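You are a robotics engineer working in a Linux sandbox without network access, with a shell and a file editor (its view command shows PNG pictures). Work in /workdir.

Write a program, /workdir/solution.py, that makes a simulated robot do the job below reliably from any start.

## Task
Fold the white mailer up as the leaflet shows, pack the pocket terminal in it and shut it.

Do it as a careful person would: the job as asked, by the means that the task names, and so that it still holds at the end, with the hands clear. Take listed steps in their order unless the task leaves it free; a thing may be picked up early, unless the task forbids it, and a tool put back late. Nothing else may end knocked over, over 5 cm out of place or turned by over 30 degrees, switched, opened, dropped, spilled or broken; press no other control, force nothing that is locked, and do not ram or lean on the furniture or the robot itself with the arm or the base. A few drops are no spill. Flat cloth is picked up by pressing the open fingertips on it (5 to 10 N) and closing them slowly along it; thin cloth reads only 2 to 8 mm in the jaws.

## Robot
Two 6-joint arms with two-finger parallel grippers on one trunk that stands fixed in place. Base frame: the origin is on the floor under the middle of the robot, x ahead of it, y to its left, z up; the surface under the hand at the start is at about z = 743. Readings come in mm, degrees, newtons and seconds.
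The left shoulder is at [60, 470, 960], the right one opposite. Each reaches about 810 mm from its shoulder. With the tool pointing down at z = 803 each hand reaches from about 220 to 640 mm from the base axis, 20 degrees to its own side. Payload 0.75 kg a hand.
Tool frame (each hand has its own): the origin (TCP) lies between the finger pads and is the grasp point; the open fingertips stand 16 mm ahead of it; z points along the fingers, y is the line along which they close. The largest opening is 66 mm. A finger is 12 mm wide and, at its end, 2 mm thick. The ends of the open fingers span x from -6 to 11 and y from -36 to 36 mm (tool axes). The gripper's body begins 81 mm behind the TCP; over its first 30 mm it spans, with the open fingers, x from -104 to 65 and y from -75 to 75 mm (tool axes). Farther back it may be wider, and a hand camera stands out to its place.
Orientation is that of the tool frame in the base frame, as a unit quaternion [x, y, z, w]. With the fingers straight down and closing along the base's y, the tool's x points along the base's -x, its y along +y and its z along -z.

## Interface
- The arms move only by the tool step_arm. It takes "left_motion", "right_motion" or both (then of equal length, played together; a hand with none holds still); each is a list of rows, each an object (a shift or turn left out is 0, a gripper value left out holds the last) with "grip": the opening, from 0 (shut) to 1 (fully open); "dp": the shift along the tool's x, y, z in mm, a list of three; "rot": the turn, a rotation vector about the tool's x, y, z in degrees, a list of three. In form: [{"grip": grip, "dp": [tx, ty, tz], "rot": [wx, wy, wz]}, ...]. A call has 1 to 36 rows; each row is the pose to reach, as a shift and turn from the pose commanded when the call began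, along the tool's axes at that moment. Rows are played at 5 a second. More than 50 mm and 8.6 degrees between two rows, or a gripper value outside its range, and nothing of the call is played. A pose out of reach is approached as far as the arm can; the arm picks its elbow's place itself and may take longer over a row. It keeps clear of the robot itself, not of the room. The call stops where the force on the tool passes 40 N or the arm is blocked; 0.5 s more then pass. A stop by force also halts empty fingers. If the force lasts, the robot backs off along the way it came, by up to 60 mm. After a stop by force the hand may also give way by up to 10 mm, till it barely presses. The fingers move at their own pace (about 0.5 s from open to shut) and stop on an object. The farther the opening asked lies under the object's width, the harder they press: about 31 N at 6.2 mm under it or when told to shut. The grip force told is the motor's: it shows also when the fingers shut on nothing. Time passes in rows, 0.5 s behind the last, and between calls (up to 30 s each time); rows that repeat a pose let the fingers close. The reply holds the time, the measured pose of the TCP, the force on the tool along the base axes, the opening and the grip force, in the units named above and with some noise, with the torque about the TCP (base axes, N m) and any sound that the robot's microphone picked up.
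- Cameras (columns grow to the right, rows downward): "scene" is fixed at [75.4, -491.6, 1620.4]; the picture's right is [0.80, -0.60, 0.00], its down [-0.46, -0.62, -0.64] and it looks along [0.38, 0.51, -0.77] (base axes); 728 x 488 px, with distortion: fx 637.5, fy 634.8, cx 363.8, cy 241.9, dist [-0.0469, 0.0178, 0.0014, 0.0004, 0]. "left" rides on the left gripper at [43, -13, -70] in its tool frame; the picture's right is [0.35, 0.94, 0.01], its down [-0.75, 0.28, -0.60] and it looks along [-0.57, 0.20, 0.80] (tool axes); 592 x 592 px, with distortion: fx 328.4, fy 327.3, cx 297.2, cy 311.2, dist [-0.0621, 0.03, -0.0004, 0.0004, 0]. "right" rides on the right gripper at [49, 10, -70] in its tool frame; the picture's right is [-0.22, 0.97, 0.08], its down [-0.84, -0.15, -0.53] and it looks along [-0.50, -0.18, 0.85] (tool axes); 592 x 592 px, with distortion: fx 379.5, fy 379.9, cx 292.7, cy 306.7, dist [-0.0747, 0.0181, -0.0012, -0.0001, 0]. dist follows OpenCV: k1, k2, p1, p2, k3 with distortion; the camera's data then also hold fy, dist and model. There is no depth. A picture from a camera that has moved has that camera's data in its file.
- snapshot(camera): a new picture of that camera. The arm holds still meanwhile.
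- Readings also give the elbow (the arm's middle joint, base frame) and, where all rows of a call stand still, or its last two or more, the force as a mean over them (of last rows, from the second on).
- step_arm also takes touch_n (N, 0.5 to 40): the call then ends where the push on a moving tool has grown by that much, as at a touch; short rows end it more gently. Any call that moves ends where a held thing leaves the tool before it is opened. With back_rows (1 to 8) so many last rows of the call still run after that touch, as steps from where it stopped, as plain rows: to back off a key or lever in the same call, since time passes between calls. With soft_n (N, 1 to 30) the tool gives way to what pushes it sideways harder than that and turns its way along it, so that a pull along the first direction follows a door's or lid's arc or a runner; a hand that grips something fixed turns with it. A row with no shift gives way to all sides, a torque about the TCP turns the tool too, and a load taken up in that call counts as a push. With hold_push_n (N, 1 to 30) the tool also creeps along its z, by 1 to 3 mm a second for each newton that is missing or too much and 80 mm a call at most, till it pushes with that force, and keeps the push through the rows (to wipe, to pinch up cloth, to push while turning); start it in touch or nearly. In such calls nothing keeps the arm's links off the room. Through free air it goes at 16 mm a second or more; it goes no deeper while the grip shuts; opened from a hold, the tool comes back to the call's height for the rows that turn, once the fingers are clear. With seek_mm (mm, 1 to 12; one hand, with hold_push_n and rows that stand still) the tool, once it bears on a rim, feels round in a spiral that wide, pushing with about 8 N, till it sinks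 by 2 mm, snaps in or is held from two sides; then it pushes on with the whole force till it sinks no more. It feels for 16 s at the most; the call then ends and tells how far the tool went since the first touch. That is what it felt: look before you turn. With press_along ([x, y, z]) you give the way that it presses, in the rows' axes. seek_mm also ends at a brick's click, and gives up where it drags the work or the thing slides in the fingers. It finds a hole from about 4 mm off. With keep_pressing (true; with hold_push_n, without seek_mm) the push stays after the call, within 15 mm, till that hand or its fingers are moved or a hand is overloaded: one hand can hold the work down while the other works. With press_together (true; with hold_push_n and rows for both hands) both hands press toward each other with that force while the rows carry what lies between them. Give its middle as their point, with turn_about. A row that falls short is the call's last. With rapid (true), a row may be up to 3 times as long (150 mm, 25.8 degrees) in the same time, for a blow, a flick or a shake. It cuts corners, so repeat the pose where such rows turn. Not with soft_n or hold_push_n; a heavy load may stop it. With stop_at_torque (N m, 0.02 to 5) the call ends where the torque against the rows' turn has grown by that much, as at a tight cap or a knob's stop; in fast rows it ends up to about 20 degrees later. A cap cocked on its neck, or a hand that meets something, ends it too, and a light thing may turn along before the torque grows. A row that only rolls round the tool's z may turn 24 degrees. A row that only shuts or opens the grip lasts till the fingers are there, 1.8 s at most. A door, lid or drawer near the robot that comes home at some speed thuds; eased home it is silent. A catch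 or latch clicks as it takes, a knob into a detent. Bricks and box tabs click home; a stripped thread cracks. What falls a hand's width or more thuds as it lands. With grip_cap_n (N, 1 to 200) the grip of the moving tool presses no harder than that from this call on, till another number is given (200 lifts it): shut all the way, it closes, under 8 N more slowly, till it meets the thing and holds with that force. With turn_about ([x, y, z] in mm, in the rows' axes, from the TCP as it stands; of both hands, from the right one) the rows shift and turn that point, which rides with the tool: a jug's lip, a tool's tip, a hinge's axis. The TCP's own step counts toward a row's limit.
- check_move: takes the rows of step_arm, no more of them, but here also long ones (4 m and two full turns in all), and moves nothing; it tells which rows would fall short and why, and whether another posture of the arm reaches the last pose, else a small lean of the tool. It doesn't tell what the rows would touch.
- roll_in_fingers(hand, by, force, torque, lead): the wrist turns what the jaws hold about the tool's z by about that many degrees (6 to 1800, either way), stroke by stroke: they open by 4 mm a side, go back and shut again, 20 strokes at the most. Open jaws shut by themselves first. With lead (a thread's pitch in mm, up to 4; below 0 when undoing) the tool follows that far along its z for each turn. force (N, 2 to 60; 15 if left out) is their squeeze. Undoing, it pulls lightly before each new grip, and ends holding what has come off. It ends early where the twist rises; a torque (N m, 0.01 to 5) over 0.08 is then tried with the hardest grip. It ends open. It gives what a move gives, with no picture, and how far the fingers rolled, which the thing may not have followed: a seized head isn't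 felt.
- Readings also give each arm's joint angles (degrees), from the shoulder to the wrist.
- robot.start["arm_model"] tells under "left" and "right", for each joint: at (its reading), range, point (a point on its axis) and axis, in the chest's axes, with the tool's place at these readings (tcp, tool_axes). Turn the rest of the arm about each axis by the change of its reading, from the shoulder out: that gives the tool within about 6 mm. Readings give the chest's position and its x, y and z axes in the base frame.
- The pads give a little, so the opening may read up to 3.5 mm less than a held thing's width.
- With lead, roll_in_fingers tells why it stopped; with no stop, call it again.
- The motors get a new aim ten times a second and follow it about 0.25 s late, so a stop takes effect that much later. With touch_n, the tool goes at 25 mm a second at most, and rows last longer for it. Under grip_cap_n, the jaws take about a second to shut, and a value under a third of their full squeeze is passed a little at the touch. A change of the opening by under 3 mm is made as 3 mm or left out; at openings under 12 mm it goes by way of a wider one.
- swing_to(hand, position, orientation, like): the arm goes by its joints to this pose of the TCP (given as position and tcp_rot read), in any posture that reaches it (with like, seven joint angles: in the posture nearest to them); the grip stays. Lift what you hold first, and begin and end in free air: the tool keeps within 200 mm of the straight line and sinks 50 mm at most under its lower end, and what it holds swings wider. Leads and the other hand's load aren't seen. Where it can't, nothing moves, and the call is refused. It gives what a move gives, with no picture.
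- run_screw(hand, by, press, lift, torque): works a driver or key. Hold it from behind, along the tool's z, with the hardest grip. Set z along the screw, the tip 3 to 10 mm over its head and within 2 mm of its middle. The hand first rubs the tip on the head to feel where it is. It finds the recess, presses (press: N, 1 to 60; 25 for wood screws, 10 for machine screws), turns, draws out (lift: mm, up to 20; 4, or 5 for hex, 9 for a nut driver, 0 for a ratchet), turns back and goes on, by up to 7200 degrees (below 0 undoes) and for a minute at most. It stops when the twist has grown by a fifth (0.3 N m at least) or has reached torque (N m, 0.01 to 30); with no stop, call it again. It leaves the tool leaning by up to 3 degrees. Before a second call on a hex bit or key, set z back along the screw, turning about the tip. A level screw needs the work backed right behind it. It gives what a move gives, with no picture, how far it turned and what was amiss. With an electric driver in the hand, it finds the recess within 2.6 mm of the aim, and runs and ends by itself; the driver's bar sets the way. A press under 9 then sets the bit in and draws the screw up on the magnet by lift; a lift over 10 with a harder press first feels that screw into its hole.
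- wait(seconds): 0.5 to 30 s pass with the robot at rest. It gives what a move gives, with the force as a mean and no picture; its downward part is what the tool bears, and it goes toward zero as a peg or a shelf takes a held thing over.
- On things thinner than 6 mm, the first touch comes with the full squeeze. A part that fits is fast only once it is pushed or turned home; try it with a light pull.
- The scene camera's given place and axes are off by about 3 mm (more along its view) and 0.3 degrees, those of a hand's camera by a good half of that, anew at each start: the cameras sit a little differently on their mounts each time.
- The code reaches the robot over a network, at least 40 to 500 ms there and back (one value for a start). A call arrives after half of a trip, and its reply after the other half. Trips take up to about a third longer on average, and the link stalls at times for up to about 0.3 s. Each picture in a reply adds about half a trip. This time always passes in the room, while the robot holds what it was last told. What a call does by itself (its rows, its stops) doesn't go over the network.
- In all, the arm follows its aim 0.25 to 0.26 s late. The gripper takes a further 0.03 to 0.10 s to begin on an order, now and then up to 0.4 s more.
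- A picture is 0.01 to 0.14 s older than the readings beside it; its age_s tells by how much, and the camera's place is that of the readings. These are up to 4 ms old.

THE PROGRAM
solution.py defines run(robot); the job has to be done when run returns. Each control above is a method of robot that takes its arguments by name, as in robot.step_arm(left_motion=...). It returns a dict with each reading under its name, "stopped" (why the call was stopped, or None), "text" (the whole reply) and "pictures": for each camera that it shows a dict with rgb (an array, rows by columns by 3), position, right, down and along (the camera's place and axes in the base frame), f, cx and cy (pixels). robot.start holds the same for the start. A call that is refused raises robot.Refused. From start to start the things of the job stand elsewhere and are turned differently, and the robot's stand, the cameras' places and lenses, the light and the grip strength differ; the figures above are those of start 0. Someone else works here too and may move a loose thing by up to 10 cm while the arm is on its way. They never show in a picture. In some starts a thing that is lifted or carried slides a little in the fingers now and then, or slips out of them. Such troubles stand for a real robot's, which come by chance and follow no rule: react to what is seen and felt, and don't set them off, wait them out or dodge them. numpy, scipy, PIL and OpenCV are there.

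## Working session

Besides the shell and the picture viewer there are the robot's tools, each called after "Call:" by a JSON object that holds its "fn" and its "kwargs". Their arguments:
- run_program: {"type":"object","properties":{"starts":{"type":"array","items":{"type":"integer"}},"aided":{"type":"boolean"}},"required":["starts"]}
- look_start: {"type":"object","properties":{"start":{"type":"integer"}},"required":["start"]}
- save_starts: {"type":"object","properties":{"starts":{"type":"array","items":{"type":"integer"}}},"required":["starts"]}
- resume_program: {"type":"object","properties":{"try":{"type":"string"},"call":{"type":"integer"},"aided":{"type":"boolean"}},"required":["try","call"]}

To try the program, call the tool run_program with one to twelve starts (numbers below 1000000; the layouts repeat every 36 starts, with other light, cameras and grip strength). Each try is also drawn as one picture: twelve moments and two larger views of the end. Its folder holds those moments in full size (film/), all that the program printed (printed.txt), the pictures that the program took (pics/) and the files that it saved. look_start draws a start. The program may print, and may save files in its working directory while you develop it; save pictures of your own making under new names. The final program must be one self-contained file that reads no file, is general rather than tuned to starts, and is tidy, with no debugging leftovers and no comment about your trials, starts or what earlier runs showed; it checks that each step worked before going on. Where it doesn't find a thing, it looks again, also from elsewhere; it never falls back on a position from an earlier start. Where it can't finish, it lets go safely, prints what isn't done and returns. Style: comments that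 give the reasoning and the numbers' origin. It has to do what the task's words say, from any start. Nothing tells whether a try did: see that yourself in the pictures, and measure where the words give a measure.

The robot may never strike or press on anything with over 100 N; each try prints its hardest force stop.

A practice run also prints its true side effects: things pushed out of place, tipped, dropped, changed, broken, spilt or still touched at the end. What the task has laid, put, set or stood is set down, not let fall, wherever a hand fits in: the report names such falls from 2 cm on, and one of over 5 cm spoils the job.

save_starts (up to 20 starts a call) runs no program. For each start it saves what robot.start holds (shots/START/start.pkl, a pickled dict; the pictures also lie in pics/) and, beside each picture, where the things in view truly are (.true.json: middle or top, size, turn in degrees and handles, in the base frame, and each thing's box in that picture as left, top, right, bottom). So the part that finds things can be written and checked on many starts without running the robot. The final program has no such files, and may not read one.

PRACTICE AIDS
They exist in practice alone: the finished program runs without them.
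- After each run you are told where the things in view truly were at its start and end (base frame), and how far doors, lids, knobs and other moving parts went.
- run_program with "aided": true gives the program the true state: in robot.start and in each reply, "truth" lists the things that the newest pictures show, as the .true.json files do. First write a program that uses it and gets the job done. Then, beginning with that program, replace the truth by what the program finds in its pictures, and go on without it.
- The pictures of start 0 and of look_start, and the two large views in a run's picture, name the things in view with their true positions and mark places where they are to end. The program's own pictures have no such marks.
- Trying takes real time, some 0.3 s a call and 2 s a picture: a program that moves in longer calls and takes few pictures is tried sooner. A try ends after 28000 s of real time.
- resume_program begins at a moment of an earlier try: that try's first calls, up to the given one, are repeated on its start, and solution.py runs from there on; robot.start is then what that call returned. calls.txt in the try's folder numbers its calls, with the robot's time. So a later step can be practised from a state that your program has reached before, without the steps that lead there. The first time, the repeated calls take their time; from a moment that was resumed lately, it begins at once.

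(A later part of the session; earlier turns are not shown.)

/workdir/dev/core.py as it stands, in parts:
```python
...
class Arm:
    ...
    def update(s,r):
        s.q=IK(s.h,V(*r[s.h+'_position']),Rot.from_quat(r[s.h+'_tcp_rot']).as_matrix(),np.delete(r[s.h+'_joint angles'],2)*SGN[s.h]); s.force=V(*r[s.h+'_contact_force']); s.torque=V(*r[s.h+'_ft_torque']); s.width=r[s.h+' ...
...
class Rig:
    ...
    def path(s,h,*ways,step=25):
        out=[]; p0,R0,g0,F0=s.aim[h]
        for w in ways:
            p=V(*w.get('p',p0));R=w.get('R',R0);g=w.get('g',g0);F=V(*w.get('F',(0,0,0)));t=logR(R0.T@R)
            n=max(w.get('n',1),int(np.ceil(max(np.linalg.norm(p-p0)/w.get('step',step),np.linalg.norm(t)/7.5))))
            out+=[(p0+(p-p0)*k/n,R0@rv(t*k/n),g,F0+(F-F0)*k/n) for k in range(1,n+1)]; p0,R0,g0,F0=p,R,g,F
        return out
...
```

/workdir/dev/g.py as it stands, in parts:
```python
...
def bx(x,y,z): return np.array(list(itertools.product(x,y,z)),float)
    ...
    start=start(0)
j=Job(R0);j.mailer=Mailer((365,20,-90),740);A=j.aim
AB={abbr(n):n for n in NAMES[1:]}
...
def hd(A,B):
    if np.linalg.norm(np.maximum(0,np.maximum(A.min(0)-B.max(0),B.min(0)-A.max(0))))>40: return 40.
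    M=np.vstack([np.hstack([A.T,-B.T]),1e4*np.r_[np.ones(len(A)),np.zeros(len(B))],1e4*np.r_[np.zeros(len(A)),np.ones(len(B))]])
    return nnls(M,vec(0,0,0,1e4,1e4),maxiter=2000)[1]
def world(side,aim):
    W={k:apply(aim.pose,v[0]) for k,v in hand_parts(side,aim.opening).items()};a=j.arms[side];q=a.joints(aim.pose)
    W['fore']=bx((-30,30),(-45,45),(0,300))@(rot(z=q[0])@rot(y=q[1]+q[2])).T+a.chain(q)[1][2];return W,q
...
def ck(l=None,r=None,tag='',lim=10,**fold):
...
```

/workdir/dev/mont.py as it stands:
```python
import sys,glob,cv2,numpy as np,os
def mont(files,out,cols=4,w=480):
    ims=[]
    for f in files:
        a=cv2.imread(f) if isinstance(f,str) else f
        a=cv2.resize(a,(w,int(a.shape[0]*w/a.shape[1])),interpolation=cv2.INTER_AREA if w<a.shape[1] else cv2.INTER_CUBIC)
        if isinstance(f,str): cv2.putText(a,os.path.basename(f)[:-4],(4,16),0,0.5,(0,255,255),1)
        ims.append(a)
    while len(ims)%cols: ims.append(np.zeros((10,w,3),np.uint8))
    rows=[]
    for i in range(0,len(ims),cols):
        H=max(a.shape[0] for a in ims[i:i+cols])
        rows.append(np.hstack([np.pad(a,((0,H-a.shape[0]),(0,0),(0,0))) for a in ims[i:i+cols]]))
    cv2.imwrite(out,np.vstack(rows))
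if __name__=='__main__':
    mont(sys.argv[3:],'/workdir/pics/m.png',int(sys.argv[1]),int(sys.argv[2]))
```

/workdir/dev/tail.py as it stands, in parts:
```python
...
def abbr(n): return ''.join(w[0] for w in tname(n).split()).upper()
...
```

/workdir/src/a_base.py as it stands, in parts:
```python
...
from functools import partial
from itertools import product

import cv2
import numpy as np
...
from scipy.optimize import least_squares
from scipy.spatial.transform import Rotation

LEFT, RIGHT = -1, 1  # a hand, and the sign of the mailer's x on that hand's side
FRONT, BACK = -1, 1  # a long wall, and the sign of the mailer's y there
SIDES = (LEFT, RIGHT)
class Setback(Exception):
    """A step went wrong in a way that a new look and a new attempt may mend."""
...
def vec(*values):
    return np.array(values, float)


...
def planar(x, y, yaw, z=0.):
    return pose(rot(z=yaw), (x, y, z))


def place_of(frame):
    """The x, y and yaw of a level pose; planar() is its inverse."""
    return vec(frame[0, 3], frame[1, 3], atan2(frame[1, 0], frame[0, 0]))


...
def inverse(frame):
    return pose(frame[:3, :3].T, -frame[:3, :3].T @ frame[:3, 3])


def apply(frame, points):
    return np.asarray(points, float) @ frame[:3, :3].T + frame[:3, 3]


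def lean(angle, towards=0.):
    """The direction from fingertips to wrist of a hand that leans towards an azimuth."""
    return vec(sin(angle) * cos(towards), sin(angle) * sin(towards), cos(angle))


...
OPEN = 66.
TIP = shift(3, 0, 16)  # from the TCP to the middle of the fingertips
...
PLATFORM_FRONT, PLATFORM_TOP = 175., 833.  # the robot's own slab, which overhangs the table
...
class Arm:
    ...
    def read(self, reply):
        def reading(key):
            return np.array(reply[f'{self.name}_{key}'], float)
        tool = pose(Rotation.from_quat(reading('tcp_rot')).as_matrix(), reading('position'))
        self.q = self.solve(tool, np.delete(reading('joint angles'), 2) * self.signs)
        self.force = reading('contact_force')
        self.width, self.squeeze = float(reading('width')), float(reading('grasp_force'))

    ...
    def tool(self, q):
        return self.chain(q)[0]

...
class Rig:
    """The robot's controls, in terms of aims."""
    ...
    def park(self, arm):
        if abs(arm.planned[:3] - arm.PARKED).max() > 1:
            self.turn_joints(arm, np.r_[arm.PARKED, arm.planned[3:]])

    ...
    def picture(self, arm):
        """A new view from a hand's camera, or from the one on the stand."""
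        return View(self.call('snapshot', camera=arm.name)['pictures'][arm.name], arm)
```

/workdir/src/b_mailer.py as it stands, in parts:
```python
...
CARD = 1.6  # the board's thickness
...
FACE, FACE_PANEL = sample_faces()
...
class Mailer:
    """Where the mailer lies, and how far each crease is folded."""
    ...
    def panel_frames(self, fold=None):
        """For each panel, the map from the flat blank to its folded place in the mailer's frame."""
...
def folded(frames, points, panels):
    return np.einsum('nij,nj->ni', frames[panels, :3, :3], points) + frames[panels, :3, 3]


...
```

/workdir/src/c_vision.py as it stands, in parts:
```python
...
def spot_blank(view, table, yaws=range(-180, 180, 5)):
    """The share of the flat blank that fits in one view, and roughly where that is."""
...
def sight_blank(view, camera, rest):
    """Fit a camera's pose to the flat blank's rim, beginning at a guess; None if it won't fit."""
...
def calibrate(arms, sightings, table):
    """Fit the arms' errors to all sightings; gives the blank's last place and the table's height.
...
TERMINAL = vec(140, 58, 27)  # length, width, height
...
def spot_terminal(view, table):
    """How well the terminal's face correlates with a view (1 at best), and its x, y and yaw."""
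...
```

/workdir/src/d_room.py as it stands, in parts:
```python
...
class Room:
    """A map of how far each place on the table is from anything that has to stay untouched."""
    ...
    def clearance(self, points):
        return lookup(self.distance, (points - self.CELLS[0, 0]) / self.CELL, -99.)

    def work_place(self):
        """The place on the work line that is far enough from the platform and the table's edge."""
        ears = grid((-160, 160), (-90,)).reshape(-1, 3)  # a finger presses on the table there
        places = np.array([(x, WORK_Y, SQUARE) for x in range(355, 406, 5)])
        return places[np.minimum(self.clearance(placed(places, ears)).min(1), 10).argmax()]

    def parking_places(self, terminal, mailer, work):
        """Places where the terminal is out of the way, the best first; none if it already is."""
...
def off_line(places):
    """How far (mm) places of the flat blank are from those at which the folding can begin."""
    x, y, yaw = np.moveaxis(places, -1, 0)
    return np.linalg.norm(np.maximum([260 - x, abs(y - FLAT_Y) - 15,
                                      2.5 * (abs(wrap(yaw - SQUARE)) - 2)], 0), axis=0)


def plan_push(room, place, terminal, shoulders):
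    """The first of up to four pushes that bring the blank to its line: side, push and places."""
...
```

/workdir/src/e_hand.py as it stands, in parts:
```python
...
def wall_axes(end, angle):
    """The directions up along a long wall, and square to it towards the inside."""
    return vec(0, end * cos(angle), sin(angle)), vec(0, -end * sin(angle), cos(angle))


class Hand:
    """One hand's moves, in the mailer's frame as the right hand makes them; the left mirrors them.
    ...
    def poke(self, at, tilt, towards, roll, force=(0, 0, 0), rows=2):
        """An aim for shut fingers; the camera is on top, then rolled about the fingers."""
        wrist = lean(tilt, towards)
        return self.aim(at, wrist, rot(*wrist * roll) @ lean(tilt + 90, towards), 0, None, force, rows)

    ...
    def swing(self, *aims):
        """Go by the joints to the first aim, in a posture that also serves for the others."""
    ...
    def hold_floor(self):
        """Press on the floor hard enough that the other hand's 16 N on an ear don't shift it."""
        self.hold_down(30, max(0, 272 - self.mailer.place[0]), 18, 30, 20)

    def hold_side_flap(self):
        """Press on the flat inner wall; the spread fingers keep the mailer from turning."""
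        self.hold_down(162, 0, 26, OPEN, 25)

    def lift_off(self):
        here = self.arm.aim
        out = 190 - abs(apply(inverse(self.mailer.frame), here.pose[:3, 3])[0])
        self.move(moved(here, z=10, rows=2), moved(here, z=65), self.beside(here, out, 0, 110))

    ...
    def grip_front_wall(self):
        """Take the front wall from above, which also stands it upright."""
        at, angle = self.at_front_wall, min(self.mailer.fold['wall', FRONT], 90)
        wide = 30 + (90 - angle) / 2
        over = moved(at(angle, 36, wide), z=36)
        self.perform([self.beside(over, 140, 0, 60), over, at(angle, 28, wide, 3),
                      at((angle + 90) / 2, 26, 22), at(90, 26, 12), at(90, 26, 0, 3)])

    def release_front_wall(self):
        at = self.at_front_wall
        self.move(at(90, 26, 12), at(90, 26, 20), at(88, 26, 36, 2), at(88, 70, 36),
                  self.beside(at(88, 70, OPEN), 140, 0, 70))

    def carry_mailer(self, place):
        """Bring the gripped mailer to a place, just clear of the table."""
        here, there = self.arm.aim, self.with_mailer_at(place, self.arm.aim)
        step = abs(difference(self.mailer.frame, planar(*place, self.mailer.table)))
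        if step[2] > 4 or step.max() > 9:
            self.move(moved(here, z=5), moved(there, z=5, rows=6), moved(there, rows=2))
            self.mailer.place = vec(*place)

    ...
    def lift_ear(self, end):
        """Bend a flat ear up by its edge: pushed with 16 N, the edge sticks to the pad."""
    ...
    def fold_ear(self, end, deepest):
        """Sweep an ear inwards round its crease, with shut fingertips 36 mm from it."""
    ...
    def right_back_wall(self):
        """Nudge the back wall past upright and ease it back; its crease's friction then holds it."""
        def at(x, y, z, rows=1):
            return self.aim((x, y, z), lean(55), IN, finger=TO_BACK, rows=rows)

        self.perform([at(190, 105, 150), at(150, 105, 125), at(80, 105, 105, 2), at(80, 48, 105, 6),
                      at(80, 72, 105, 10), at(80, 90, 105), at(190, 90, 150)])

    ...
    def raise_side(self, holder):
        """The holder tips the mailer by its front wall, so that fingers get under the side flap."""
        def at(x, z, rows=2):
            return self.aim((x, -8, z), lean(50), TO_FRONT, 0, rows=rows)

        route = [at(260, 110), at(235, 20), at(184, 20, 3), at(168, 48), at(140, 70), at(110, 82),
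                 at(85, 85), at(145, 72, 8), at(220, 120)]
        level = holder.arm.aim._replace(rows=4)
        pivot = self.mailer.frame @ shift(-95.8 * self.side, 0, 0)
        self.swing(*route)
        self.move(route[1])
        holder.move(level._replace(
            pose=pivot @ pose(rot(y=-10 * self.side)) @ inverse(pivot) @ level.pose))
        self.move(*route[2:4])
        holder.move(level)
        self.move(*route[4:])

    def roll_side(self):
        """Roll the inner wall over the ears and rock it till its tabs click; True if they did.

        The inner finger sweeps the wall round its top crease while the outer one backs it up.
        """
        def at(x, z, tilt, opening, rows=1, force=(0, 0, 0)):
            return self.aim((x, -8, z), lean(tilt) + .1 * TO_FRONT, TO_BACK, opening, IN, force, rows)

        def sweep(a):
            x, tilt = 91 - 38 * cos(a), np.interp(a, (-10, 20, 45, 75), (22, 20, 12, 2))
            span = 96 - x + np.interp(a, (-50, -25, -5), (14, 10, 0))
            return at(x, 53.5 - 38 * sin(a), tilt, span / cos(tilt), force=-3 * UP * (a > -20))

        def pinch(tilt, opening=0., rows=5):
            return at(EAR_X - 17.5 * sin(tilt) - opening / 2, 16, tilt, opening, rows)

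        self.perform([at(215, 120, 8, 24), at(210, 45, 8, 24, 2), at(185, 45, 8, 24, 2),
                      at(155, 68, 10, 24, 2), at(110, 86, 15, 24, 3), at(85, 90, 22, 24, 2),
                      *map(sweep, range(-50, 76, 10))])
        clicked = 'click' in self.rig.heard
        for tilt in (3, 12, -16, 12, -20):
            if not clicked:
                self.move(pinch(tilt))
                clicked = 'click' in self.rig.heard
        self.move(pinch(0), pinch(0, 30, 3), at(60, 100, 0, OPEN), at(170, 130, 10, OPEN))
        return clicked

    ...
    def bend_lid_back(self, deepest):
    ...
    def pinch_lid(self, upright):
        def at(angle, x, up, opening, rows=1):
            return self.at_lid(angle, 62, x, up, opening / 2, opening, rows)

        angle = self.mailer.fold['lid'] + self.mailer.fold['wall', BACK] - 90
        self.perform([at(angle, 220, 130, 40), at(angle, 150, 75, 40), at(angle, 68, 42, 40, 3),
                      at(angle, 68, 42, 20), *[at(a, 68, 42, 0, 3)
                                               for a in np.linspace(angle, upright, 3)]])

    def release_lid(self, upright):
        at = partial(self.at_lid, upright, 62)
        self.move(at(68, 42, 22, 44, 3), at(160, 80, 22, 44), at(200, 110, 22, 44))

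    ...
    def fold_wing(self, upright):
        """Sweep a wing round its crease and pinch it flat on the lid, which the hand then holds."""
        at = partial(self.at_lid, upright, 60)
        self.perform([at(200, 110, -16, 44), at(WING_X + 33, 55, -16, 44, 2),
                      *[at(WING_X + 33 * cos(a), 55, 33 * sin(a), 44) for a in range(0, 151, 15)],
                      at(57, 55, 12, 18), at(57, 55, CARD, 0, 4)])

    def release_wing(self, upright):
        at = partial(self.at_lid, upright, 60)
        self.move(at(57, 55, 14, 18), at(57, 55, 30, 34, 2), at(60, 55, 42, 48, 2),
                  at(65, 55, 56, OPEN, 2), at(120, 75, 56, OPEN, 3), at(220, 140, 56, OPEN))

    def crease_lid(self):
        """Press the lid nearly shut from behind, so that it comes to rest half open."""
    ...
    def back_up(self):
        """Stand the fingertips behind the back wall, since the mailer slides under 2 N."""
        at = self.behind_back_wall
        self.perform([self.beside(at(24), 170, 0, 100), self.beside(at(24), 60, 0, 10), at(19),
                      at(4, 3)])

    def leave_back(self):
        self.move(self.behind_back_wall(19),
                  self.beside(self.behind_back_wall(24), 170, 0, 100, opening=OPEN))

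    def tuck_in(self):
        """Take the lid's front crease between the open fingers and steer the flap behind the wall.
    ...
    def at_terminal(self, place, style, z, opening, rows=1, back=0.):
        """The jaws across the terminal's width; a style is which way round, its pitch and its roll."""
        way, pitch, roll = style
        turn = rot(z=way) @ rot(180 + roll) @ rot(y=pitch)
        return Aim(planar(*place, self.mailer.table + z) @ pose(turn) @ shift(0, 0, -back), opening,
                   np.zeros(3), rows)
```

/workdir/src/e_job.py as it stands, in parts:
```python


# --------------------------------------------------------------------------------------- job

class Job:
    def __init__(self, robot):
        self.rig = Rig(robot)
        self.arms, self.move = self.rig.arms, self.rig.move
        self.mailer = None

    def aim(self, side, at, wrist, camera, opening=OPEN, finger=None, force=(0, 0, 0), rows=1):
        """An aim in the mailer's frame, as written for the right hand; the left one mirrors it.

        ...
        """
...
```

```bash
cd /workdir && rm src/e_job.py && cat > src/f_job.py <<'E'


# ----------------------------------------------------------------------------------- the job

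NOMINAL_TABLE = 740.  # only a first guess; the height is measured on the blank
# Leans and camera sides like those of the work, so that the calibration holds where it is needed.
SURVEY_POSTURES = ((lean(45, -20), TO_FRONT), (lean(40, -10), UP), (lean(20), OUT))
WORK_POSTURES = ((lean(8), TO_FRONT), (lean(50, 35), UP), (lean(15), IN), *SURVEY_POSTURES)
# The hand may lean along the terminal freely, but across it only till a finger nears the table.
GRASP_STYLES = sorted(product((0, 180), (0, 15, 30, 42), (0, -12, 12)),
                      key=lambda style: style[1] + 3 * abs(style[2]))
GRASP_HEIGHT = 14.
LID_UPRIGHT = 5.  # the lid's angle while its wings and flap are folded


class Unfinished(Exception):
    """A step has failed in all its attempts."""


class Job:
    def __init__(self, robot):
        self.rig = Rig(robot)
        self.mailer = Mailer((0, 0, SQUARE), NOMINAL_TABLE)  # not seen yet
        self.hands = {side: Hand(side, self) for side in SIDES}
        self.room = self.work_place = self.terminal = None
        self.sightings = []

    def headroom(self, points):
        """Roughly how near points come to the table, the platform, the mailer or other things."""
        height = points[:, 2] - self.mailer.table
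        card = apply(self.mailer.frame, folded(self.mailer.panel_frames(), FACE, FACE_PANEL))
        gaps = [height, np.maximum(points[:, 0] - PLATFORM_FRONT, points[:, 2] - PLATFORM_TOP),
                cdist(points, card).min(1)]
        if self.room:  # the only tall thing nearby is the leaflet, and it leans back by 35 degrees
            gaps.append(self.room.clearance(points) + .7 * height)
        return np.min(gaps)

    def attempt(self, goal, step, attempts=4):
        """Repeat step(attempt) till it reports success; after a setback the hands let go first."""
        for attempt in range(attempts):
            try:
                if step(attempt):
                    return
            except Setback as setback:
                print(f'{goal}: {setback}')
                self.withdraw()
        raise Unfinished(goal)

    def withdraw(self):
        for hand in self.hands.values():
            hand.withdraw()

    # ---- looking

    def overviews(self):
        """Views that together cover the table within reach."""
        for hand in self.hands.values():
            self.rig.park(hand.arm)
        yield self.rig.picture(self.rig.stand)
        for side, y in product((RIGHT, LEFT), (100, 330)):
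            yield self.hands[side].view((440, -side * y), UP, TO_FRONT, 280)

    def calibrate_on_blank(self, postures):
        """Look at the flat blank in several postures, and fit the arms, the blank and the table."""
        mailer, views, sightings = self.mailer, [], []
        for side in (RIGHT, LEFT):
            self.rig.park(self.hands[-side].arm)
            views += [self.hands[side].view(apply(mailer.frame, FACE.mean(0)), *posture)
                      for posture in postures]
        self.rig.park(self.hands[LEFT].arm)
        views.append(self.rig.picture(self.rig.stand))
        for view in views:
            _, place = spot_blank(view, mailer.table, mailer.place[2] + np.arange(-12, 13, 4))
            camera = inverse(planar(*place, mailer.table)) @ view.camera()
            sightings.append(sight_blank(view, camera, rest=len(self.sightings)))
        sightings = list(filter(None, sightings))
        if len(sightings) < len(views) / 2:
            raise Setback('the blank does not show clearly')
        mailer.place, mailer.table = calibrate([*self.rig.arms.values(), self.rig.stand],
                                               self.sightings + sightings, mailer.table)
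        self.sightings += sightings
        return views

    def survey(self, _):
        """Find the blank, the terminal and the bare table, and choose where to fold."""
        mailer, views = self.mailer, list(self.overviews())
        score, mailer.place = max((spot_blank(view, mailer.table) for view in views), key=itemgetter(0))
        if score < .4:
            raise Setback('the blank is not in sight')
        more_views = self.calibrate_on_blank(SURVEY_POSTURES)
        self.find_terminal(views[1:] + more_views)
        self.room = Room(views + more_views, mailer, self.terminal)
        self.work_place = self.room.work_place()
        return True

    def find_terminal(self, views):
        for view in views:
            score, place = spot_terminal(view, self.mailer.table)
            if score > .72:  # other things reach 0.6 at most
                self.terminal = place
                return
        raise Setback('the terminal is not in sight')

    def look(self, expected=None):
        """Measure the mailer's place and folds; `expected` names the folds that may have changed."""
        for _ in range(2):
            before = self.mailer.place.copy()
            middle = apply(self.mailer.frame, (0, 15, 0))
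            views = [hand.view(middle) for hand in self.hands.values()]
            found = track(self.mailer, views + [self.rig.picture(self.rig.stand)], expected or {})
            if found and np.linalg.norm((self.mailer.place - before)[:2]) < 40:
                return
            if not found:
                track(self.mailer, list(self.overviews()), expected or {})
        raise Setback('the mailer does not show clearly')

    # ---- making room

    def choose_grasp(self, routes):
        """The hand and the most upright grasp that can carry the terminal along one of the routes."""
        for style, side in product(GRASP_STYLES, (RIGHT, LEFT)):
            hand = self.hands[side]
            pick = [hand.at_terminal(self.terminal, style, GRASP_HEIGHT, OPEN, back=back)
                    for back in (130, 0)]
            if hand.arm.posture(pick, margin=6) is not None:
                for route in routes(side):
                    aims = pick + [hand.at_terminal(place, style, z, 0) for place, z in route]
                    if hand.arm.posture(aims, margin=6) is not None:
                        return hand, style, route, aims
        raise Setback('the terminal is out of reach')

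    def carry_terminal(self, routes):
        """Pick the terminal up and set it down; routes(side) yields lists of places and heights."""
        self.find_terminal(self.overviews())
        hand, style, route, aims = self.choose_grasp(routes)
        self.rig.park(self.hands[-hand.side].arm)

        def at(place, z, opening, rows=1, back=0.):
            return hand.at_terminal(place, style, z, opening, rows, back)

        def check_grip():
            if abs(hand.arm.width - TERMINAL[1]) > 5:
                raise Setback('the terminal is not in the jaws')

        # The jaws clear the terminal by 4 mm a side, so look again from right above it.
        hand.swing(*aims)
        for back in (90, 60):
            hand.move(at(self.terminal, GRASP_HEIGHT, OPEN, 2, back))
            self.find_terminal([self.rig.picture(hand.arm)])
        hand.move(*[at(self.terminal, GRASP_HEIGHT, OPEN, 3, back) for back in (60, 25, 0)],
                  at(self.terminal, GRASP_HEIGHT, 0, 4))
        check_grip()
        *way, (place, height) = route
        hand.move(at(self.terminal, way[0][1], 0, 3), *[at(*stop, 0, 2) for stop in way])
        check_grip()
        hand.move(at(place, height + 15, 0, 3), at(place, height - 2, 0, 4), at(place, height, 63, 3),
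                  at(place, height + 25, 63, 4), *[at(*stop, OPEN) for stop in way[::-1]],
                  at(way[0][0], 150, OPEN))
        self.terminal = place

    def park_terminal(self, _):
        places = self.room.parking_places(self.terminal, self.mailer, self.work_place)

        def routes(side):  # 35 mm of lift clears the small parts on the table
            own = [place for place in places if place[1] * side < 0]
            return ([(place + (0, 0, turn), GRASP_HEIGHT + lift) for lift in (35, 0)]
                    for place, turn in product(own[:30], (0, 180)))

        if places:
            self.carry_terminal(routes)
            self.find_terminal(self.overviews())
            self.look()
        return not self.room.parking_places(self.terminal, self.mailer, self.work_place)

    def push_blank(self, _):
        if off_line(self.mailer.place) > 12:
            side, push, places = plan_push(self.room, self.mailer.place, self.terminal,
                                           np.array([arm.shoulder for arm in self.rig.arms.values()]))
            self.rig.park(self.hands[-side].arm)
            self.hands[side].push(push, places)
            self.mailer.place = places[-1]
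            self.look()
        return off_line(self.mailer.place) <= 12

    # ---- folding

    def fold(self, goal, moves, angles):
        """Make moves(attempt) till a look shows them done; `angles` maps panels to (usual, least)."""
        def step(attempt):
            if attempt:
                self.look(usual)
            if not (attempt and reached()):
                moves(attempt)
                self.look(usual)
            return reached()

        def reached():
            return all((self.mailer.fold[name] - least) * np.sign(angle) >= 0
                       for name, (angle, least) in angles.items())

        usual = {name: angle for name, (angle, _) in angles.items()}
        self.attempt(goal, step)

    def grip(self, side):
        """The hand that holds the mailer by its front wall, at the work place."""
        hand = self.hands[side]
        hand.grip_front_wall()
        hand.carry_mailer(self.work_place)
        return hand

    def raise_wall(self, end, _):
        worker, holder = self.hands[-end], self.hands[end]
        holder.hold_floor()
        worker.lift_ear(end)
        worker.raise_wall(end, holder, self.work_place)

    def crease_wall(self, end, attempt):
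        self.hands[RIGHT].hold_side_flap()
        # Both walls get to about 145 degrees; behind the back wall the stretched arm gives more.
        self.hands[LEFT].crease_wall(end, {BACK: 160, FRONT: 144}[end] + 5 * attempt)
        self.hands[RIGHT].lift_off()

    def fold_ears(self, side, attempt):
        self.hands[-side].hold_side_flap()
        for end in (BACK, FRONT):
            if self.mailer.fold['ear', side, end] < 75:
                self.hands[side].fold_ear(end, 150 + 5 * attempt)
        self.hands[-side].lift_off()

    def raise_side(self, side, _):
        holder = self.grip(-side)
        self.hands[side].raise_side(holder)
        holder.release_front_wall()

    def lock_side(self, side, _):
        holder = self.grip(-side)
        if self.mailer.fold['wall', BACK] < 85:  # else its ear's corner stands above the side wall
            self.hands[side].right_back_wall()
        self.hands[side].roll_side()
        holder.release_front_wall()

    def open_lid(self, attempt):
        holder = self.grip(RIGHT)
        self.hands[LEFT].bend_lid_back(-65 - 5 * attempt)
        holder.release_front_wall()

    def pack(self, _):
        def routes(side):  # in from the side and in front of the lid, 25 mm above the walls
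            stops = ((230 * side, -45, 95), (0, -45, 95), (0, 0, 85), (0, 0, GRASP_HEIGHT + CARD))
            return ([(place_of(self.mailer.frame @ planar(x, y, turn)), z) for x, y, z in stops]
                    for turn in (0, 180))

        self.carry_terminal(routes)
        self.look()
        return True

    def fold_flap(self, attempt):
        self.hands[LEFT].pinch_lid(LID_UPRIGHT)
        # A flap folded further would no longer press on the front wall, which keeps the lid shut.
        self.hands[RIGHT].fold_flap(LID_UPRIGHT, 115 + 5 * attempt)
        self.hands[LEFT].release_lid(LID_UPRIGHT)

    def fold_wings(self, _):
        """One hand holds the lid for the first wing; the other, on that wing, for the second."""
        side = LEFT if self.mailer.fold['wing', LEFT] > 45 else RIGHT
        first, second = self.hands[side], self.hands[-side]
        second.pinch_lid(LID_UPRIGHT)
        first.fold_wing(LID_UPRIGHT)
        second.release_lid(LID_UPRIGHT)
        second.fold_wing(LID_UPRIGHT)
        second.release_wing(LID_UPRIGHT)
        first.release_wing(LID_UPRIGHT)

    def shut(self, _):
        self.hands[LEFT].back_up()
        self.hands[RIGHT].tuck_in()
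        self.hands[LEFT].leave_back()

    def do(self):
        self.attempt('finding the mailer and the terminal', self.survey)
        self.attempt('putting the terminal aside', self.park_terminal)
        self.attempt('bringing the blank between the hands', self.push_blank, 14)
        self.attempt('measuring the blank', lambda _: self.calibrate_on_blank(WORK_POSTURES))
        for end in (BACK, FRONT):
            self.fold('raising the long walls', partial(self.raise_wall, end), {('wall', end): (55, 35)})
        for end, least in ((BACK, 83), (FRONT, 78)):
            self.fold('standing the long walls upright', partial(self.crease_wall, end),
                      {('wall', end): (86, least)})
        for side in SIDES:
            self.fold('folding the ears in', partial(self.fold_ears, side),
                      {('ear', side, end): (86, 70) for end in (BACK, FRONT)})
        for side in SIDES:
            self.fold('raising the side walls', partial(self.raise_side, side),
                      {('outer', side): (44, 33)})
        for side in (RIGHT, LEFT):
            self.fold('locking the side walls', partial(self.lock_side, side),
                      {('outer', side): (90, 83), ('top', side): (90, 45), ('inner', side): (90, 45)})
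        self.fold('making way for the terminal', self.open_lid, {'lid': (-28, -21)})
        self.attempt('packing the terminal', self.pack)
        self.fold('folding the tuck flap', self.fold_flap, {'flap': (58, 42)})
        self.fold('folding the wings in', self.fold_wings, {('wing', side): (97, 80) for side in SIDES})
        self.fold('lowering the lid', lambda _: self.hands[LEFT].crease_lid(), {'lid': (46, 35)})
        self.fold('shutting the lid', self.shut, {'lid': (90, 87), 'flap': (90, 70)})


def run(robot):
    job = Job(robot)
    try:
        job.do()
        print('Done: the terminal is in the folded mailer, and its lid is shut.')
    except Unfinished as goal:
        print(f'Not done: {goal}, and all that comes after it.')
E
python - <<'E'
p='/workdir/src/a_base.py';s=open(p).read()
s=s.replace("from itertools import product\n","from itertools import product\nfrom operator import itemgetter\n").replace("from scipy.spatial.transform","from scipy.spatial.distance import cdist\nfrom scipy.spatial.transform")
open(p,'w').write(s)
E
cat > dev/dry.py <<'E'
# dry run of all folding steps at a work place: reach, clearance to table/platform/other hand/panels, footprint
import sys;sys.path.insert(0,'/workdir/dev')
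import g,s as N,numpy as np,traceback
from s import *
W={};FOOT=[];CHECK=[True]
def where():
    w=[f.name for f in traceback.extract_stack() if f.filename=='<string>' and f.name not in('move','swing','turn_joints','park','perform','do','fold','attempt','step','<lambda>')];return w[-1] if w else ''
def note(k,d,lim):
    if d<lim: k=(where(),*k);W[k]=min(W.get(k,99),round(d))
def check(P,act):
    j=g.j;Wd={s:g.world(s,a._replace(opening=round(a.opening/6)*6))[0] for s,a in P.items()}
    for k,v in Wd[act].items():
        FOOT.append((where(),apply(inverse(j.mailer.frame),v)))
        if k[0] not in 'tf' or k=='fore': note((act,k,'table'),v[:,2].min()-j.mailer.table,10);note((act,k,'plat'),g.hd(v,g.bx((-200,175),(-605,605),(813,833))),14)
    for k,v in Wd[-1].items():
        for n,w in Wd[1].items(): note((k,n),g.hd(v,w),20)
mv=Rig.move;tj=Rig.turn_joints;COUNT={};MARG={}
def move(self,arm,aims):
    act=-1 if arm.name=='left' else 1
    for r,q in arm.route(arm.aim,arm.planned,aims):
        m=np.minimum(q-arm.LOWEST,arm.HIGHEST-q)
        if m.min()<10: note((act,'joint',int(m.argmin())+1),m.min(),10)
        if abs(q[4])<10: note((act,'sing'),abs(q[4]),10)
        if CHECK[0]: check({act:r,-act:self.arms[-act].aim},act)
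    mv(self,arm,aims)
def turn(self,arm,q):
    act=-1 if arm.name=='left' else 1
    if CHECK[0]:
        for r in np.linspace(arm.planned,q,8): check({act:arm.aim._replace(pose=arm.tool(r)@TIP),-act:self.arms[-act].aim},act)
    tj(self,arm,q)
def call(self,c,**a):
    COUNT[c]=COUNT.get(c,0)+1
    for arm in self.arms.values(): arm.q=arm.planned;arm.width=arm.aim.opening or 58
    return dict(stopped=None,text='')
def look(self,e=None):
    self.mailer.fold.update(e or {});[h.view(apply(self.mailer.frame,(0,15,0))) for h in self.hands.values()]
def attempt(self,goal,step,attempts=1):
    if goal.split()[0] in('finding','putting','bringing','measuring'): return
    try: step(0)
    except Setback as e: print('   FAIL',goal,e,[f.name for f in traceback.extract_tb(e.__traceback__)][2:-1]);[self.rig.park(a) for a in self.rig.arms.values()]
Rig.move=move;Rig.turn_joints=turn;Rig.call=call;Rig.picture=lambda*a:None;Job.look=look;Job.attempt=attempt;Job.find_terminal=lambda*a:None
def dry(place,full=True,flat=None):
    W.clear();FOOT.clear();COUNT.clear();CHECK[0]=False
    j=g.j=Job(g.R0);j.arms=j.rig.arms;j.mailer.place=vec(*(flat or place));j.mailer.table=735;j.work_place=vec(*place);j.terminal=vec(400,-330,0)
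    for a in j.arms.values(): j.rig.park(a)
    j.look();CHECK[0]=full;j.do();print(place,COUNT if full else '',' '.join(f'{"/".join(map(str,k))}={v}' for k,v in W.items()))
if __name__=='__main__':
    dry((355,25,-90))
    for n in dict(FOOT):
        P=np.vstack([p for k,p in FOOT if k==n]);low=P[P[:,2]<38]
        print(n,'leaflet %.0f'%(P[:,1]-.73*P[:,2]).max(),'' if not len(low) else 'low |x|<%.0f y %.0f..%.0f'%(abs(low[:,0]).max(),low[:,1].min(),low[:,1].max()),end='; ')
E
sed -i 's/^j=Job(R0);j.mailer=Mailer((365,20,-90),740);A=j.aim/j=Job(R0);j.arms=j.rig.arms;j.mailer.place=vec(360,25,-90);A=lambda s,at,w,c,*a,**k:j.hands[s].aim(at,w,vec(*c),*a,**k)/' dev/g.py
cd dev && time python dry.py
```

```text
(355, 25, -90) {'swing_to': 75, 'step_arm': 94, 'wait': 6} raise_wall/-1/cam/table=10 crease_wall/-1/joint/2=4 crease_wall/-1/rail/plat=8 carry_terminal/1/joint/2=9
hold_down leaflet 35 low |x|<199 y -61..61; lift_ear leaflet 110 low |x|<163 y -85..86; raise_wall leaflet 150 low |x|<266 y -117..163; lift_off leaflet 31 low |x|<175 y -42..42; view leaflet 124 ; crease_wall leaflet 196 low |x|<271 y -119..222; fold_ear leaflet 70 low |x|<303 y -104..97; grip_front_wall leaflet -39 low |x|<57 y -82..-34; raise_side leaflet 53 low |x|<373 y -79..23; release_front_wall leaflet -39 low |x|<57 y -84..-29; roll_side leaflet -14 low |x|<117 y -19..-1; bend_lid_back leaflet 55 ; carry_terminal leaflet 40 low |x|<397 y -39..54; pinch_lid leaflet 109 low |x|<220 y 72..75; fold_flap leaflet -42 ; release_lid leaflet 45 ; fold_wing leaflet 65 ; release_wing leaflet 25 ; crease_lid leaflet 136 ; back_up leaflet 171 low |x|<237 y 134..192; tuck_in leaflet -32 ; leave_back leaflet 171 low |x|<177 y 142..187; 
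real	0m5.066s
user	0m5.225s
sys	0m0.044s
```

```bash
cd /workdir && sed -i 's/at(260, 110), at(235, 20), at(184, 20, 3)/at(250, 110), at(224, 22), at(184, 22, 3)/' src/e_hand.py && cd dev && cat > t.py <<'E'
from dry import *
dry((355,25,-90))
for n in dict(FOOT):
    P=np.vstack([p for k,p in FOOT if k==n]);low=P[(P[:,2]<32)&(abs(P[:,0])>160)]
    if len(low): print(n,'low x %.0f..%.0f y %.0f..%.0f'%(low[:,0].min(),low[:,0].max(),low[:,1].min(),low[:,1].max()))
    e=P[:,1]-.73*P[:,2]
    if e.max()>140: print('   ',n,P[e.argmax()])
for p in((345,25,-90),(335,25,-90),(380,25,-90),(405,25,-90),(405,45,-90),(355,10,-90),(355,45,-90),(355,70,-90),(385,45,-90),(355,35,-96),(355,35,-84)): dry(p,False)
for f in((250,72,-83),(250,20,-97),(430,72,-97),(430,20,-83)): dry((355,30,-90),False,f)
E
python t.py
```

```text
(355, 25, -90) {'swing_to': 75, 'step_arm': 94, 'wait': 6} raise_wall/-1/cam/table=10 crease_wall/-1/joint/2=4 crease_wall/-1/rail/plat=8 carry_terminal/1/joint/2=9
hold_down low x -175..175 y -42..42
lift_ear low x -163..163 y -85..86
raise_wall low x -252..252 y -116..163
    raise_wall [-216.   247.   132.8]
lift_off low x -175..175 y -42..42
crease_wall low x -271..-160 y -119..208
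    crease_wall [-219.6  222.1   35.8]
fold_ear low x -288..288 y -74..45
raise_side low x -341..341 y -27..16
carry_terminal low x 313..397 y 35..54
back_up low x -237..-177 y 134..192
    back_up [-178.2  207.5   49.4]
leave_back low x -177..-177 y 142..149
    leave_back [-178.2  207.5   49.4]
   FAIL standing the long walls upright a place is out of the left arm's reach ['crease_wall', 'crease_wall', 'perform']
(345, 25, -90)  crease_wall/-1/joint/2=6
   FAIL raising the long walls a place is out of the right arm's reach ['raise_wall', 'raise_wall']
   FAIL standing the long walls upright a place is out of the left arm's reach ['crease_wall', 'crease_wall', 'perform']
   FAIL raising the side walls a place is out of the right arm's reach ['raise_side', 'grip', 'grip_front_wall', 'perform']
   FAIL raising the side walls a place is out of the left arm's reach ['raise_side', 'grip', 'grip_front_wall', 'perform']
   FAIL locking the side walls a place is out of the left arm's reach ['lock_side', 'grip', 'grip_front_wall', 'perform']
   FAIL locking the side walls a place is out of the right arm's reach ['lock_side', 'grip', 'grip_front_wall', 'perform']
   FAIL making way for the terminal a place is out of the right arm's reach ['open_lid', 'grip', 'grip_front_wall', 'perform']
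(335, 25, -90)  crease_wall/-1/joint/2=8
   FAIL standing the long walls upright a place is out of the left arm's reach ['crease_wall', 'crease_wall', 'perform']
   FAIL folding the tuck flap a place is out of the left arm's reach ['fold_flap', 'pinch_lid', 'perform']
   FAIL folding the wings in a place is out of the left arm's reach ['fold_wings', 'pinch_lid', 'perform']
   FAIL lowering the lid a place is out of the left arm's reach ['<lambda>', 'crease_lid', 'perform']
(380, 25, -90)  crease_wall/-1/joint/6=7 carry_terminal/1/joint/2=6 back_up/-1/joint/2=6 leave_back/-1/joint/2=6
   FAIL standing the long walls upright a place is out of the left arm's reach ['crease_wall', 'crease_wall', 'perform']
   FAIL folding the tuck flap a place is out of the left arm's reach ['fold_flap', 'pinch_lid', 'perform']
   FAIL folding the wings in a place is out of the left arm's reach ['fold_wings', 'pinch_lid', 'perform']
   FAIL lowering the lid a place is out of the left arm's reach ['<lambda>', 'crease_lid', 'perform']
   FAIL shutting the lid a place is out of the left arm's reach ['shut', 'back_up', 'perform']
(405, 25, -90)  
   FAIL standing the long walls upright a place is out of the left arm's reach ['crease_wall', 'crease_wall', 'perform']
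   FAIL folding the tuck flap a place is out of the left arm's reach ['fold_flap', 'pinch_lid', 'perform']
   FAIL folding the wings in a place is out of the left arm's reach ['fold_wings', 'pinch_lid', 'perform']
   FAIL lowering the lid a place is out of the left arm's reach ['<lambda>', 'crease_lid', 'perform']
   FAIL shutting the lid a place is out of the left arm's reach ['shut', 'back_up', 'perform']
(405, 45, -90)  roll_side/1/joint/2=7 carry_terminal/1/joint/2=10
   FAIL standing the long walls upright a place is out of the left arm's reach ['crease_wall', 'crease_wall', 'perform']
(355, 10, -90)  crease_wall/-1/joint/6=3 pinch_lid/-1/joint/2=8 crease_lid/-1/joint/2=10 back_up/-1/joint/2=10 leave_back/-1/joint/2=10
(355, 45, -90)  crease_wall/-1/joint/2=6
(355, 70, -90)  crease_wall/-1/joint/2=8 roll_side/1/joint/2=8
   FAIL standing the long walls upright a place is out of the left arm's reach ['crease_wall', 'crease_wall', 'perform']
   FAIL folding the tuck flap a place is out of the left arm's reach ['fold_flap', 'pinch_lid', 'perform']
   FAIL folding the wings in a place is out of the left arm's reach ['fold_wings', 'pinch_lid', 'perform']
(385, 45, -90)  crease_wall/-1/joint/6=6 crease_lid/-1/joint/2=6 back_up/-1/joint/2=8 leave_back/-1/joint/2=8
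   FAIL raising the long walls a place is out of the right arm's reach ['raise_wall', 'raise_wall']
   FAIL standing the long walls upright a place is out of the left arm's reach ['crease_wall', 'crease_wall', 'perform']
   FAIL folding the tuck flap a place is out of the left arm's reach ['fold_flap', 'pinch_lid', 'perform']
   FAIL folding the wings in a place is out of the left arm's reach ['fold_wings', 'pinch_lid', 'perform']
(355, 35, -96)  fold_ear/1/joint/4=7 carry_terminal/1/joint/2=8 crease_lid/-1/joint/2=5 back_up/-1/joint/2=7 leave_back/-1/joint/2=7
   FAIL standing the long walls upright a place is out of the left arm's reach ['crease_wall', 'crease_wall', 'perform']
(355, 35, -84)  carry_terminal/1/joint/2=7
   FAIL raising the long walls a place is out of the left arm's reach ['raise_wall', 'raise_wall']
   FAIL raising the long walls a place is out of the right arm's reach ['raise_wall', 'lift_ear', 'perform']
   FAIL standing the long walls upright a place is out of the left arm's reach ['crease_wall', 'crease_wall', 'perform']
   FAIL folding the ears in a place is out of the left arm's reach ['fold_ears', 'fold_ear', 'perform']
   FAIL folding the ears in a place is out of the left arm's reach ['fold_ears', 'hold_side_flap', 'hold_down', 'perform']
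   FAIL raising the side walls a place is out of the right arm's reach ['raise_side', 'grip', 'grip_front_wall', 'perform']
   FAIL raising the side walls a place is out of the left arm's reach ['raise_side', 'grip', 'grip_front_wall', 'perform']
   FAIL locking the side walls a place is out of the left arm's reach ['lock_side', 'grip', 'grip_front_wall', 'perform']
   FAIL locking the side walls a place is out of the right arm's reach ['lock_side', 'grip', 'grip_front_wall', 'perform']
   FAIL making way for the terminal a place is out of the right arm's reach ['open_lid', 'grip', 'grip_front_wall', 'perform']
   FAIL packing the terminal the terminal is out of reach ['carry_terminal']
   FAIL shutting the lid a place is out of the right arm's reach ['shut', 'tuck_in', 'perform']
(355, 30, -90)  
(355, 30, -90)  crease_wall/-1/joint/2=5 carry_terminal/1/joint/2=7
(355, 30, -90)  hold_down/1/joint/2=9 raise_wall/-1/joint/2=3 lift_off/1/joint/2=10 carry_mailer/-1/joint/2=8 crease_wall/-1/joint/2=5 carry_terminal/1/joint/2=7
(355, 30, -90)  crease_wall/-1/joint/2=5 carry_terminal/1/joint/2=7
```

```bash
cd /workdir/dev && python - <<'E'
s=open('dry.py').read()
s=s.replace("""    except Setback as e: print('   FAIL',goal,e,[f.name for f in traceback.extract_tb(e.__traceback__)][2:-1]);[self.rig.park(a) for a in self.rig.arms.values()]
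""","""    except Setback as e: W['FAIL',[f.name for f in traceback.extract_tb(e.__traceback__) if f.name not in('perform','swing','move')][-1],TAG[0]]=str(e).split()[-3][0];[self.rig.park(a) for a in self.rig.arms.values()]
TAG=[''];fo=Job.fold
def fold(self,goal,moves,angles):
    TAG[0]=abbr(list(angles)[0]);fo(self,goal,moves,angles);self.mailer.fold.update({k:v[0] for k,v in angles.items()});self.mailer.place=self.work_place.copy()
Job.fold=fold
""").replace("if m.min()<10: note","if CHECK[0] and m.min()<10: note")
open('dry.py','w').write(s)
E
cat > t.py <<'E'
from dry import *
for x in(345,375,405):
  for y in(45,75,105):
    for a in(-95,-85): dry((x,y,a),False)
E
python t.py
```

```text
(345, 45, -95)  FAIL/raise_wall/FW=r FAIL/crease_wall/BW=l
(345, 45, -85)  FAIL/crease_wall/FW=l
(345, 75, -95)  FAIL/raise_wall/FW=r
(345, 75, -85)  FAIL/crease_wall/FW=l
(345, 105, -95)  FAIL/raise_wall/FW=r FAIL/roll_side/ROW=r FAIL/roll_side/LOW=l
(345, 105, -85)  FAIL/crease_wall/FW=l FAIL/roll_side/ROW=r
(375, 45, -95)  FAIL/crease_wall/BW=l FAIL/crease_lid/L=l
(375, 45, -85)  
(375, 75, -95)  FAIL/crease_wall/BW=l FAIL/roll_side/LOW=l
(375, 75, -85)  
(375, 105, -95)  FAIL/crease_wall/BW=l FAIL/roll_side/ROW=r FAIL/roll_side/LOW=l
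(375, 105, -85)  FAIL/roll_side/ROW=r FAIL/fold_flap/TF=r
(405, 45, -95)  FAIL/crease_wall/BW=l FAIL/crease_lid/L=l FAIL/back_up/L=l
(405, 45, -85)  FAIL/crease_wall/BW=l
(405, 75, -95)  FAIL/crease_wall/BW=l FAIL/roll_side/ROW=r FAIL/roll_side/LOW=l FAIL/crease_lid/L=l FAIL/back_up/L=l
(405, 75, -85)  FAIL/roll_side/ROW=r FAIL/fold_flap/TF=r
(405, 105, -95)  FAIL/crease_wall/BW=l FAIL/roll_side/ROW=r FAIL/roll_side/LOW=l FAIL/fold_flap/TF=r FAIL/crease_lid/L=l FAIL/tuck_in/L=r
(405, 105, -85)  FAIL/hold_down/BW=r FAIL/roll_side/ROW=r carry_terminal/1/sing=7 FAIL/carry_terminal/L=r FAIL/fold_flap/TF=r FAIL/tuck_in/L=r
```

```bash
cd /workdir && sed -i 's/at(60, 100, 0, OPEN), at(170, 130, 10, OPEN)/at(64, 100, 6, OPEN), at(170, 130, 6, OPEN)/; s/at(angle, 220, 130, 40), at(angle, 150, 75, 40)/at(angle, 190, 90, 40), at(angle, 150, 70, 40)/' src/e_hand.py && cd dev && sed -i 's/if CHECK\[0\] and m.min()<10: note/if (CHECK[0] or len(CHECK)>1) and m.min()<10: note/' dry.py && cat > t.py <<'E'
from dry import *
CHECK.append(1)
for p in((362,55,-88),(356,50,-91),(356,60,-85),(368,50,-91),(368,62,-91),(368,62,-85),(380,55,-86),(386,50,-89),(386,62,-83)): dry(p,False)
dry((362,55,-88))
E
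python t.py
```

```text
(362, 55, -88)  crease_wall/-1/joint/2=7
(356, 50, -91)  crease_wall/-1/joint/2=5
(356, 60, -85)  FAIL/crease_wall/FW=l
(368, 50, -91)  FAIL/crease_wall/BW=l crease_wall/-1/joint/6=4
(368, 62, -91)  crease_wall/-1/joint/2=4 crease_wall/-1/joint/6=3 roll_side/1/joint/2=8
(368, 62, -85)  crease_wall/-1/joint/2=10 FAIL/crease_wall/FW=l roll_side/1/joint/2=9
(380, 55, -86)  crease_wall/-1/joint/2=6 roll_side/1/joint/2=9
(386, 50, -89)  FAIL/crease_wall/BW=l crease_wall/-1/joint/6=5 roll_side/1/joint/2=9 crease_lid/-1/joint/2=9 back_up/-1/joint/2=9 leave_back/-1/joint/2=9
(386, 62, -83)  crease_wall/-1/joint/2=8 roll_side/1/joint/2=6 carry_terminal/1/joint/2=8
(362, 55, -88) {'swing_to': 75, 'step_arm': 94, 'wait': 6} raise_wall/-1/cam/table=10 crease_wall/-1/joint/2=7 crease_wall/-1/rail/plat=7
```

```bash
cd /workdir/dev && cat > t.py <<'E'
from g import *
h=j.hands[-1];j.mailer.place=vec(365,52,-90);j.mailer.table=735
def at(end,angle,tilt,az,roll,gap=0,x=None):
    along, inward = wall_axes(end, angle)
    up = np.interp(angle, (50, 75, 100, 130, 160), (52, 47, 45, 44, 42)) - 4 * (end == FRONT)
    return h.poke(vec(x or (84 if end<0 else 70), WALL_Y * end, 0) + up * along - (3 + gap) * inward,tilt,az,roll)
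for a in(52,70,90,110,125,145,160):
    ck(at(1,a,np.interp(a,(56,90,125,162),(62,60,50,40)),np.interp(a,(56,90,162),(35,42,50)),-30),tag=a,BW=min(a,146),FW=58)
ck(at(1,52,62,35,-30,16),tag='gap',BW=52);ck(at(1,90,60,42,-30,8),tag='gap',BW=85);ck(at(1,75,61,39,-30,16),tag='gap',BW=85)
print()
for a in(52,70,90,110,125,145):
    ck(at(1,a,np.interp(a,(56,90,125,162),(66,60,50,40)),np.interp(a,(56,90,162),(28,35,48)),-30),tag=a,BW=min(a,146),FW=58)
for az,ro in((5,0),(15,0),(15,-25),(15,25)):
  print(az,ro)
  ck(at(-1,55,55,az,ro,16,164),tag='gap',FW=55,BW=85,lim=25)
  for a in(58,90,120,145): ck(at(-1,a,np.interp(a,(56,90,162),(55,50,30)),az,ro),tag=a,FW=a,BW=85)
E
python t.py
```

```text
52 L[-21  62  62 -59  85  96] f+1/L=2 f+1/LLW=1 c+1/LLW=7 t-1/L=-2 f-1/BW=1 f-1/L=-5 f-1/LLW=-12 c-1/LLW=-8 rail/LLW=-7 motor/LLW=-3 d405/TF=3 d405/LLW=8
70 L[-22  60  65 -58  85  98] t-1/L=-1 f-1/BW=-1 f-1/L=-3 f-1/LLW=-8 c-1/LLW=-1 rail/LLW=-3 motor/LLW=1 d405/TF=9
90 L[-23  59  66 -55  86  99] t-1/BW=2 t-1/L=2 rail/LLW=5
110 L[-26  55  71 -51  82 100] t-1/BW=1
125 L[-27  53  75 -48  79 100] t-1/BW=1
145 L[-30  51  77 -44  75  99] t-1/BW=2
160 L[-31  50  79 -41  72  99] t+1/BW=-3 t-1/BW=-3 t-1/L=2 f-1/BW=-0
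gap L[-21  66  56 -59  86  95] f-1/LLW=-9 c-1/LLW=-4 rail/LLW=-5 motor/LLW=-1 d405/TF=5 d405/LLW=8
gap L[-23  60  63 -55  88  98] rail/LLW=3
gap L[-22  63  58 -57  88  96] rail/LLW=9

52 L[-20  60  70 -66  81 100] f+1/LLW=1 c+1/LLW=8 t-1/L=-2 f-1/BW=-1 f-1/L=-4 f-1/LLW=-10 c-1/LLW=-4 rail/LLW=-2 motor/LLW=1 d405/LLW=10
70 L[-21  57  73 -63  80 100] t-1/BW=1 t-1/L=-1 f-1/BW=-2 f-1/L=-4 f-1/LLW=-10 f-1/LBE=1 c-1/LLW=-5 rail/LLW=-1 motor/LLW=2
90 L[-23  55  75 -59  80 100] t-1/BW=1 t-1/L=1 f-1/BW=0 f-1/L=1 f-1/LLW=-0 f-1/LBE=2 c-1/LLW=8 rail/LLW=2
110 L[-25  52  77 -54  77 100] t-1/BW=1
125 L[-27  51  79 -50  75  99] t-1/BW=1
145 L[-29  50  80 -45  72  99] t-1/BW=1
5 0
gap L[ -20   31  143 -101   54  173] cam/table=25 rail/plat=18
58 L[ -34   30  134 -107   48  161] t+1/FW=0 t+1/LFE=-1 f+1/LFE=-0 t-1/FW=-1 t-1/LFE=1 f-1/LFE=-1
90 L[-33  29 129 -97  43 150] t+1/FW=-2 t+1/LFE=-2 f+1/FW=-0 f+1/LFE=-2 f-1/LFE=0
120 L[-35  28 123 -83  36 134] t+1/FW=-0 t+1/LFE=-1 f+1/FW=0 f+1/LFE=-3
145 L[-36  29 118 -69  31 119] t+1/LFE=1 f+1/LFE=1 rail/LLW=6
15 0
gap L[-19  32 137 -86  55 167] cam/table=25
58 L[-32  32 127 -92  51 155] t+1/FW=1 t+1/LFE=-1 f+1/LFE=-0 t-1/FW=-2 t-1/LFE=-1 f-1/LFE=-4
90 L[-31  31 123 -83  48 145] t+1/FW=-2 t+1/LFE=-0 f+1/FW=-0 f+1/LFE=-0 t-1/FW=1 t-1/LFE=0 f-1/FW=1 f-1/LFE=-3
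120 L[-33  30 118 -71  42 131] t+1/FW=-0 t+1/LFE=-1 f+1/FW=-1 f+1/LFE=-3 t-1/LFE=1 f-1/LFE=2 rail/LLW=8
145 L[-35  31 114 -60  38 120] t+1/FW=2 t+1/LFE=-0 f+1/FW=2 f+1/LFE=0 rail/L=8 rail/LLW=-4
15 -25
gap L[-19  32 137 -86  55 141]
58 L[-32  32 127 -91  51 130] t+1/FW=1 t+1/LFE=-2 f+1/LFE=-1 t-1/FW=-2 t-1/LFE=0 f-1/LFE=-1
90 L[-31  31 123 -83  48 120] t+1/FW=-1 t+1/LFE=-2 f+1/FW=0 f+1/LFE=-2 t-1/FW=-1 t-1/LFE=1 f-1/FW=-0 f-1/LFE=0
120 L[-33  30 117 -71  42 106] t+1/FW=-2 t+1/LFE=-2 f+1/FW=-1 f+1/LFE=-4 rail/LLW=5
145 L[-35  32 113 -60  38  94] t+1/LFE=-0 f+1/LFE=0 rail/LLW=-5
15 25
gap L[ -19   32  137  -86   55 -168] cam/table=19
58 L[ -32   32  128  -92   51 -180]! t+1/FW=-1 t+1/LFE=1 t-1/FW=-1 t-1/LFE=-2 f-1/LFE=-5
90 L[-31  31 123 -83  48 170] t+1/FW=-2 t+1/LFE=0 f+1/FW=-0 f+1/LFE=-0 t-1/LFE=-2 f-1/LFE=-5
120 L[-33  30 118 -71  42 156] t+1/FW=0 t+1/LFE=-0 f+1/FW=-1 f+1/LFE=-2 t-1/LFE=-1 f-1/LFE=-1 rail/LLW=10
145 L[-35  31 114 -60  38 145] t+1/FW=0 t+1/LFE=1 f+1/FW=2 t-1/LFE=1 rail/LLW=3
```

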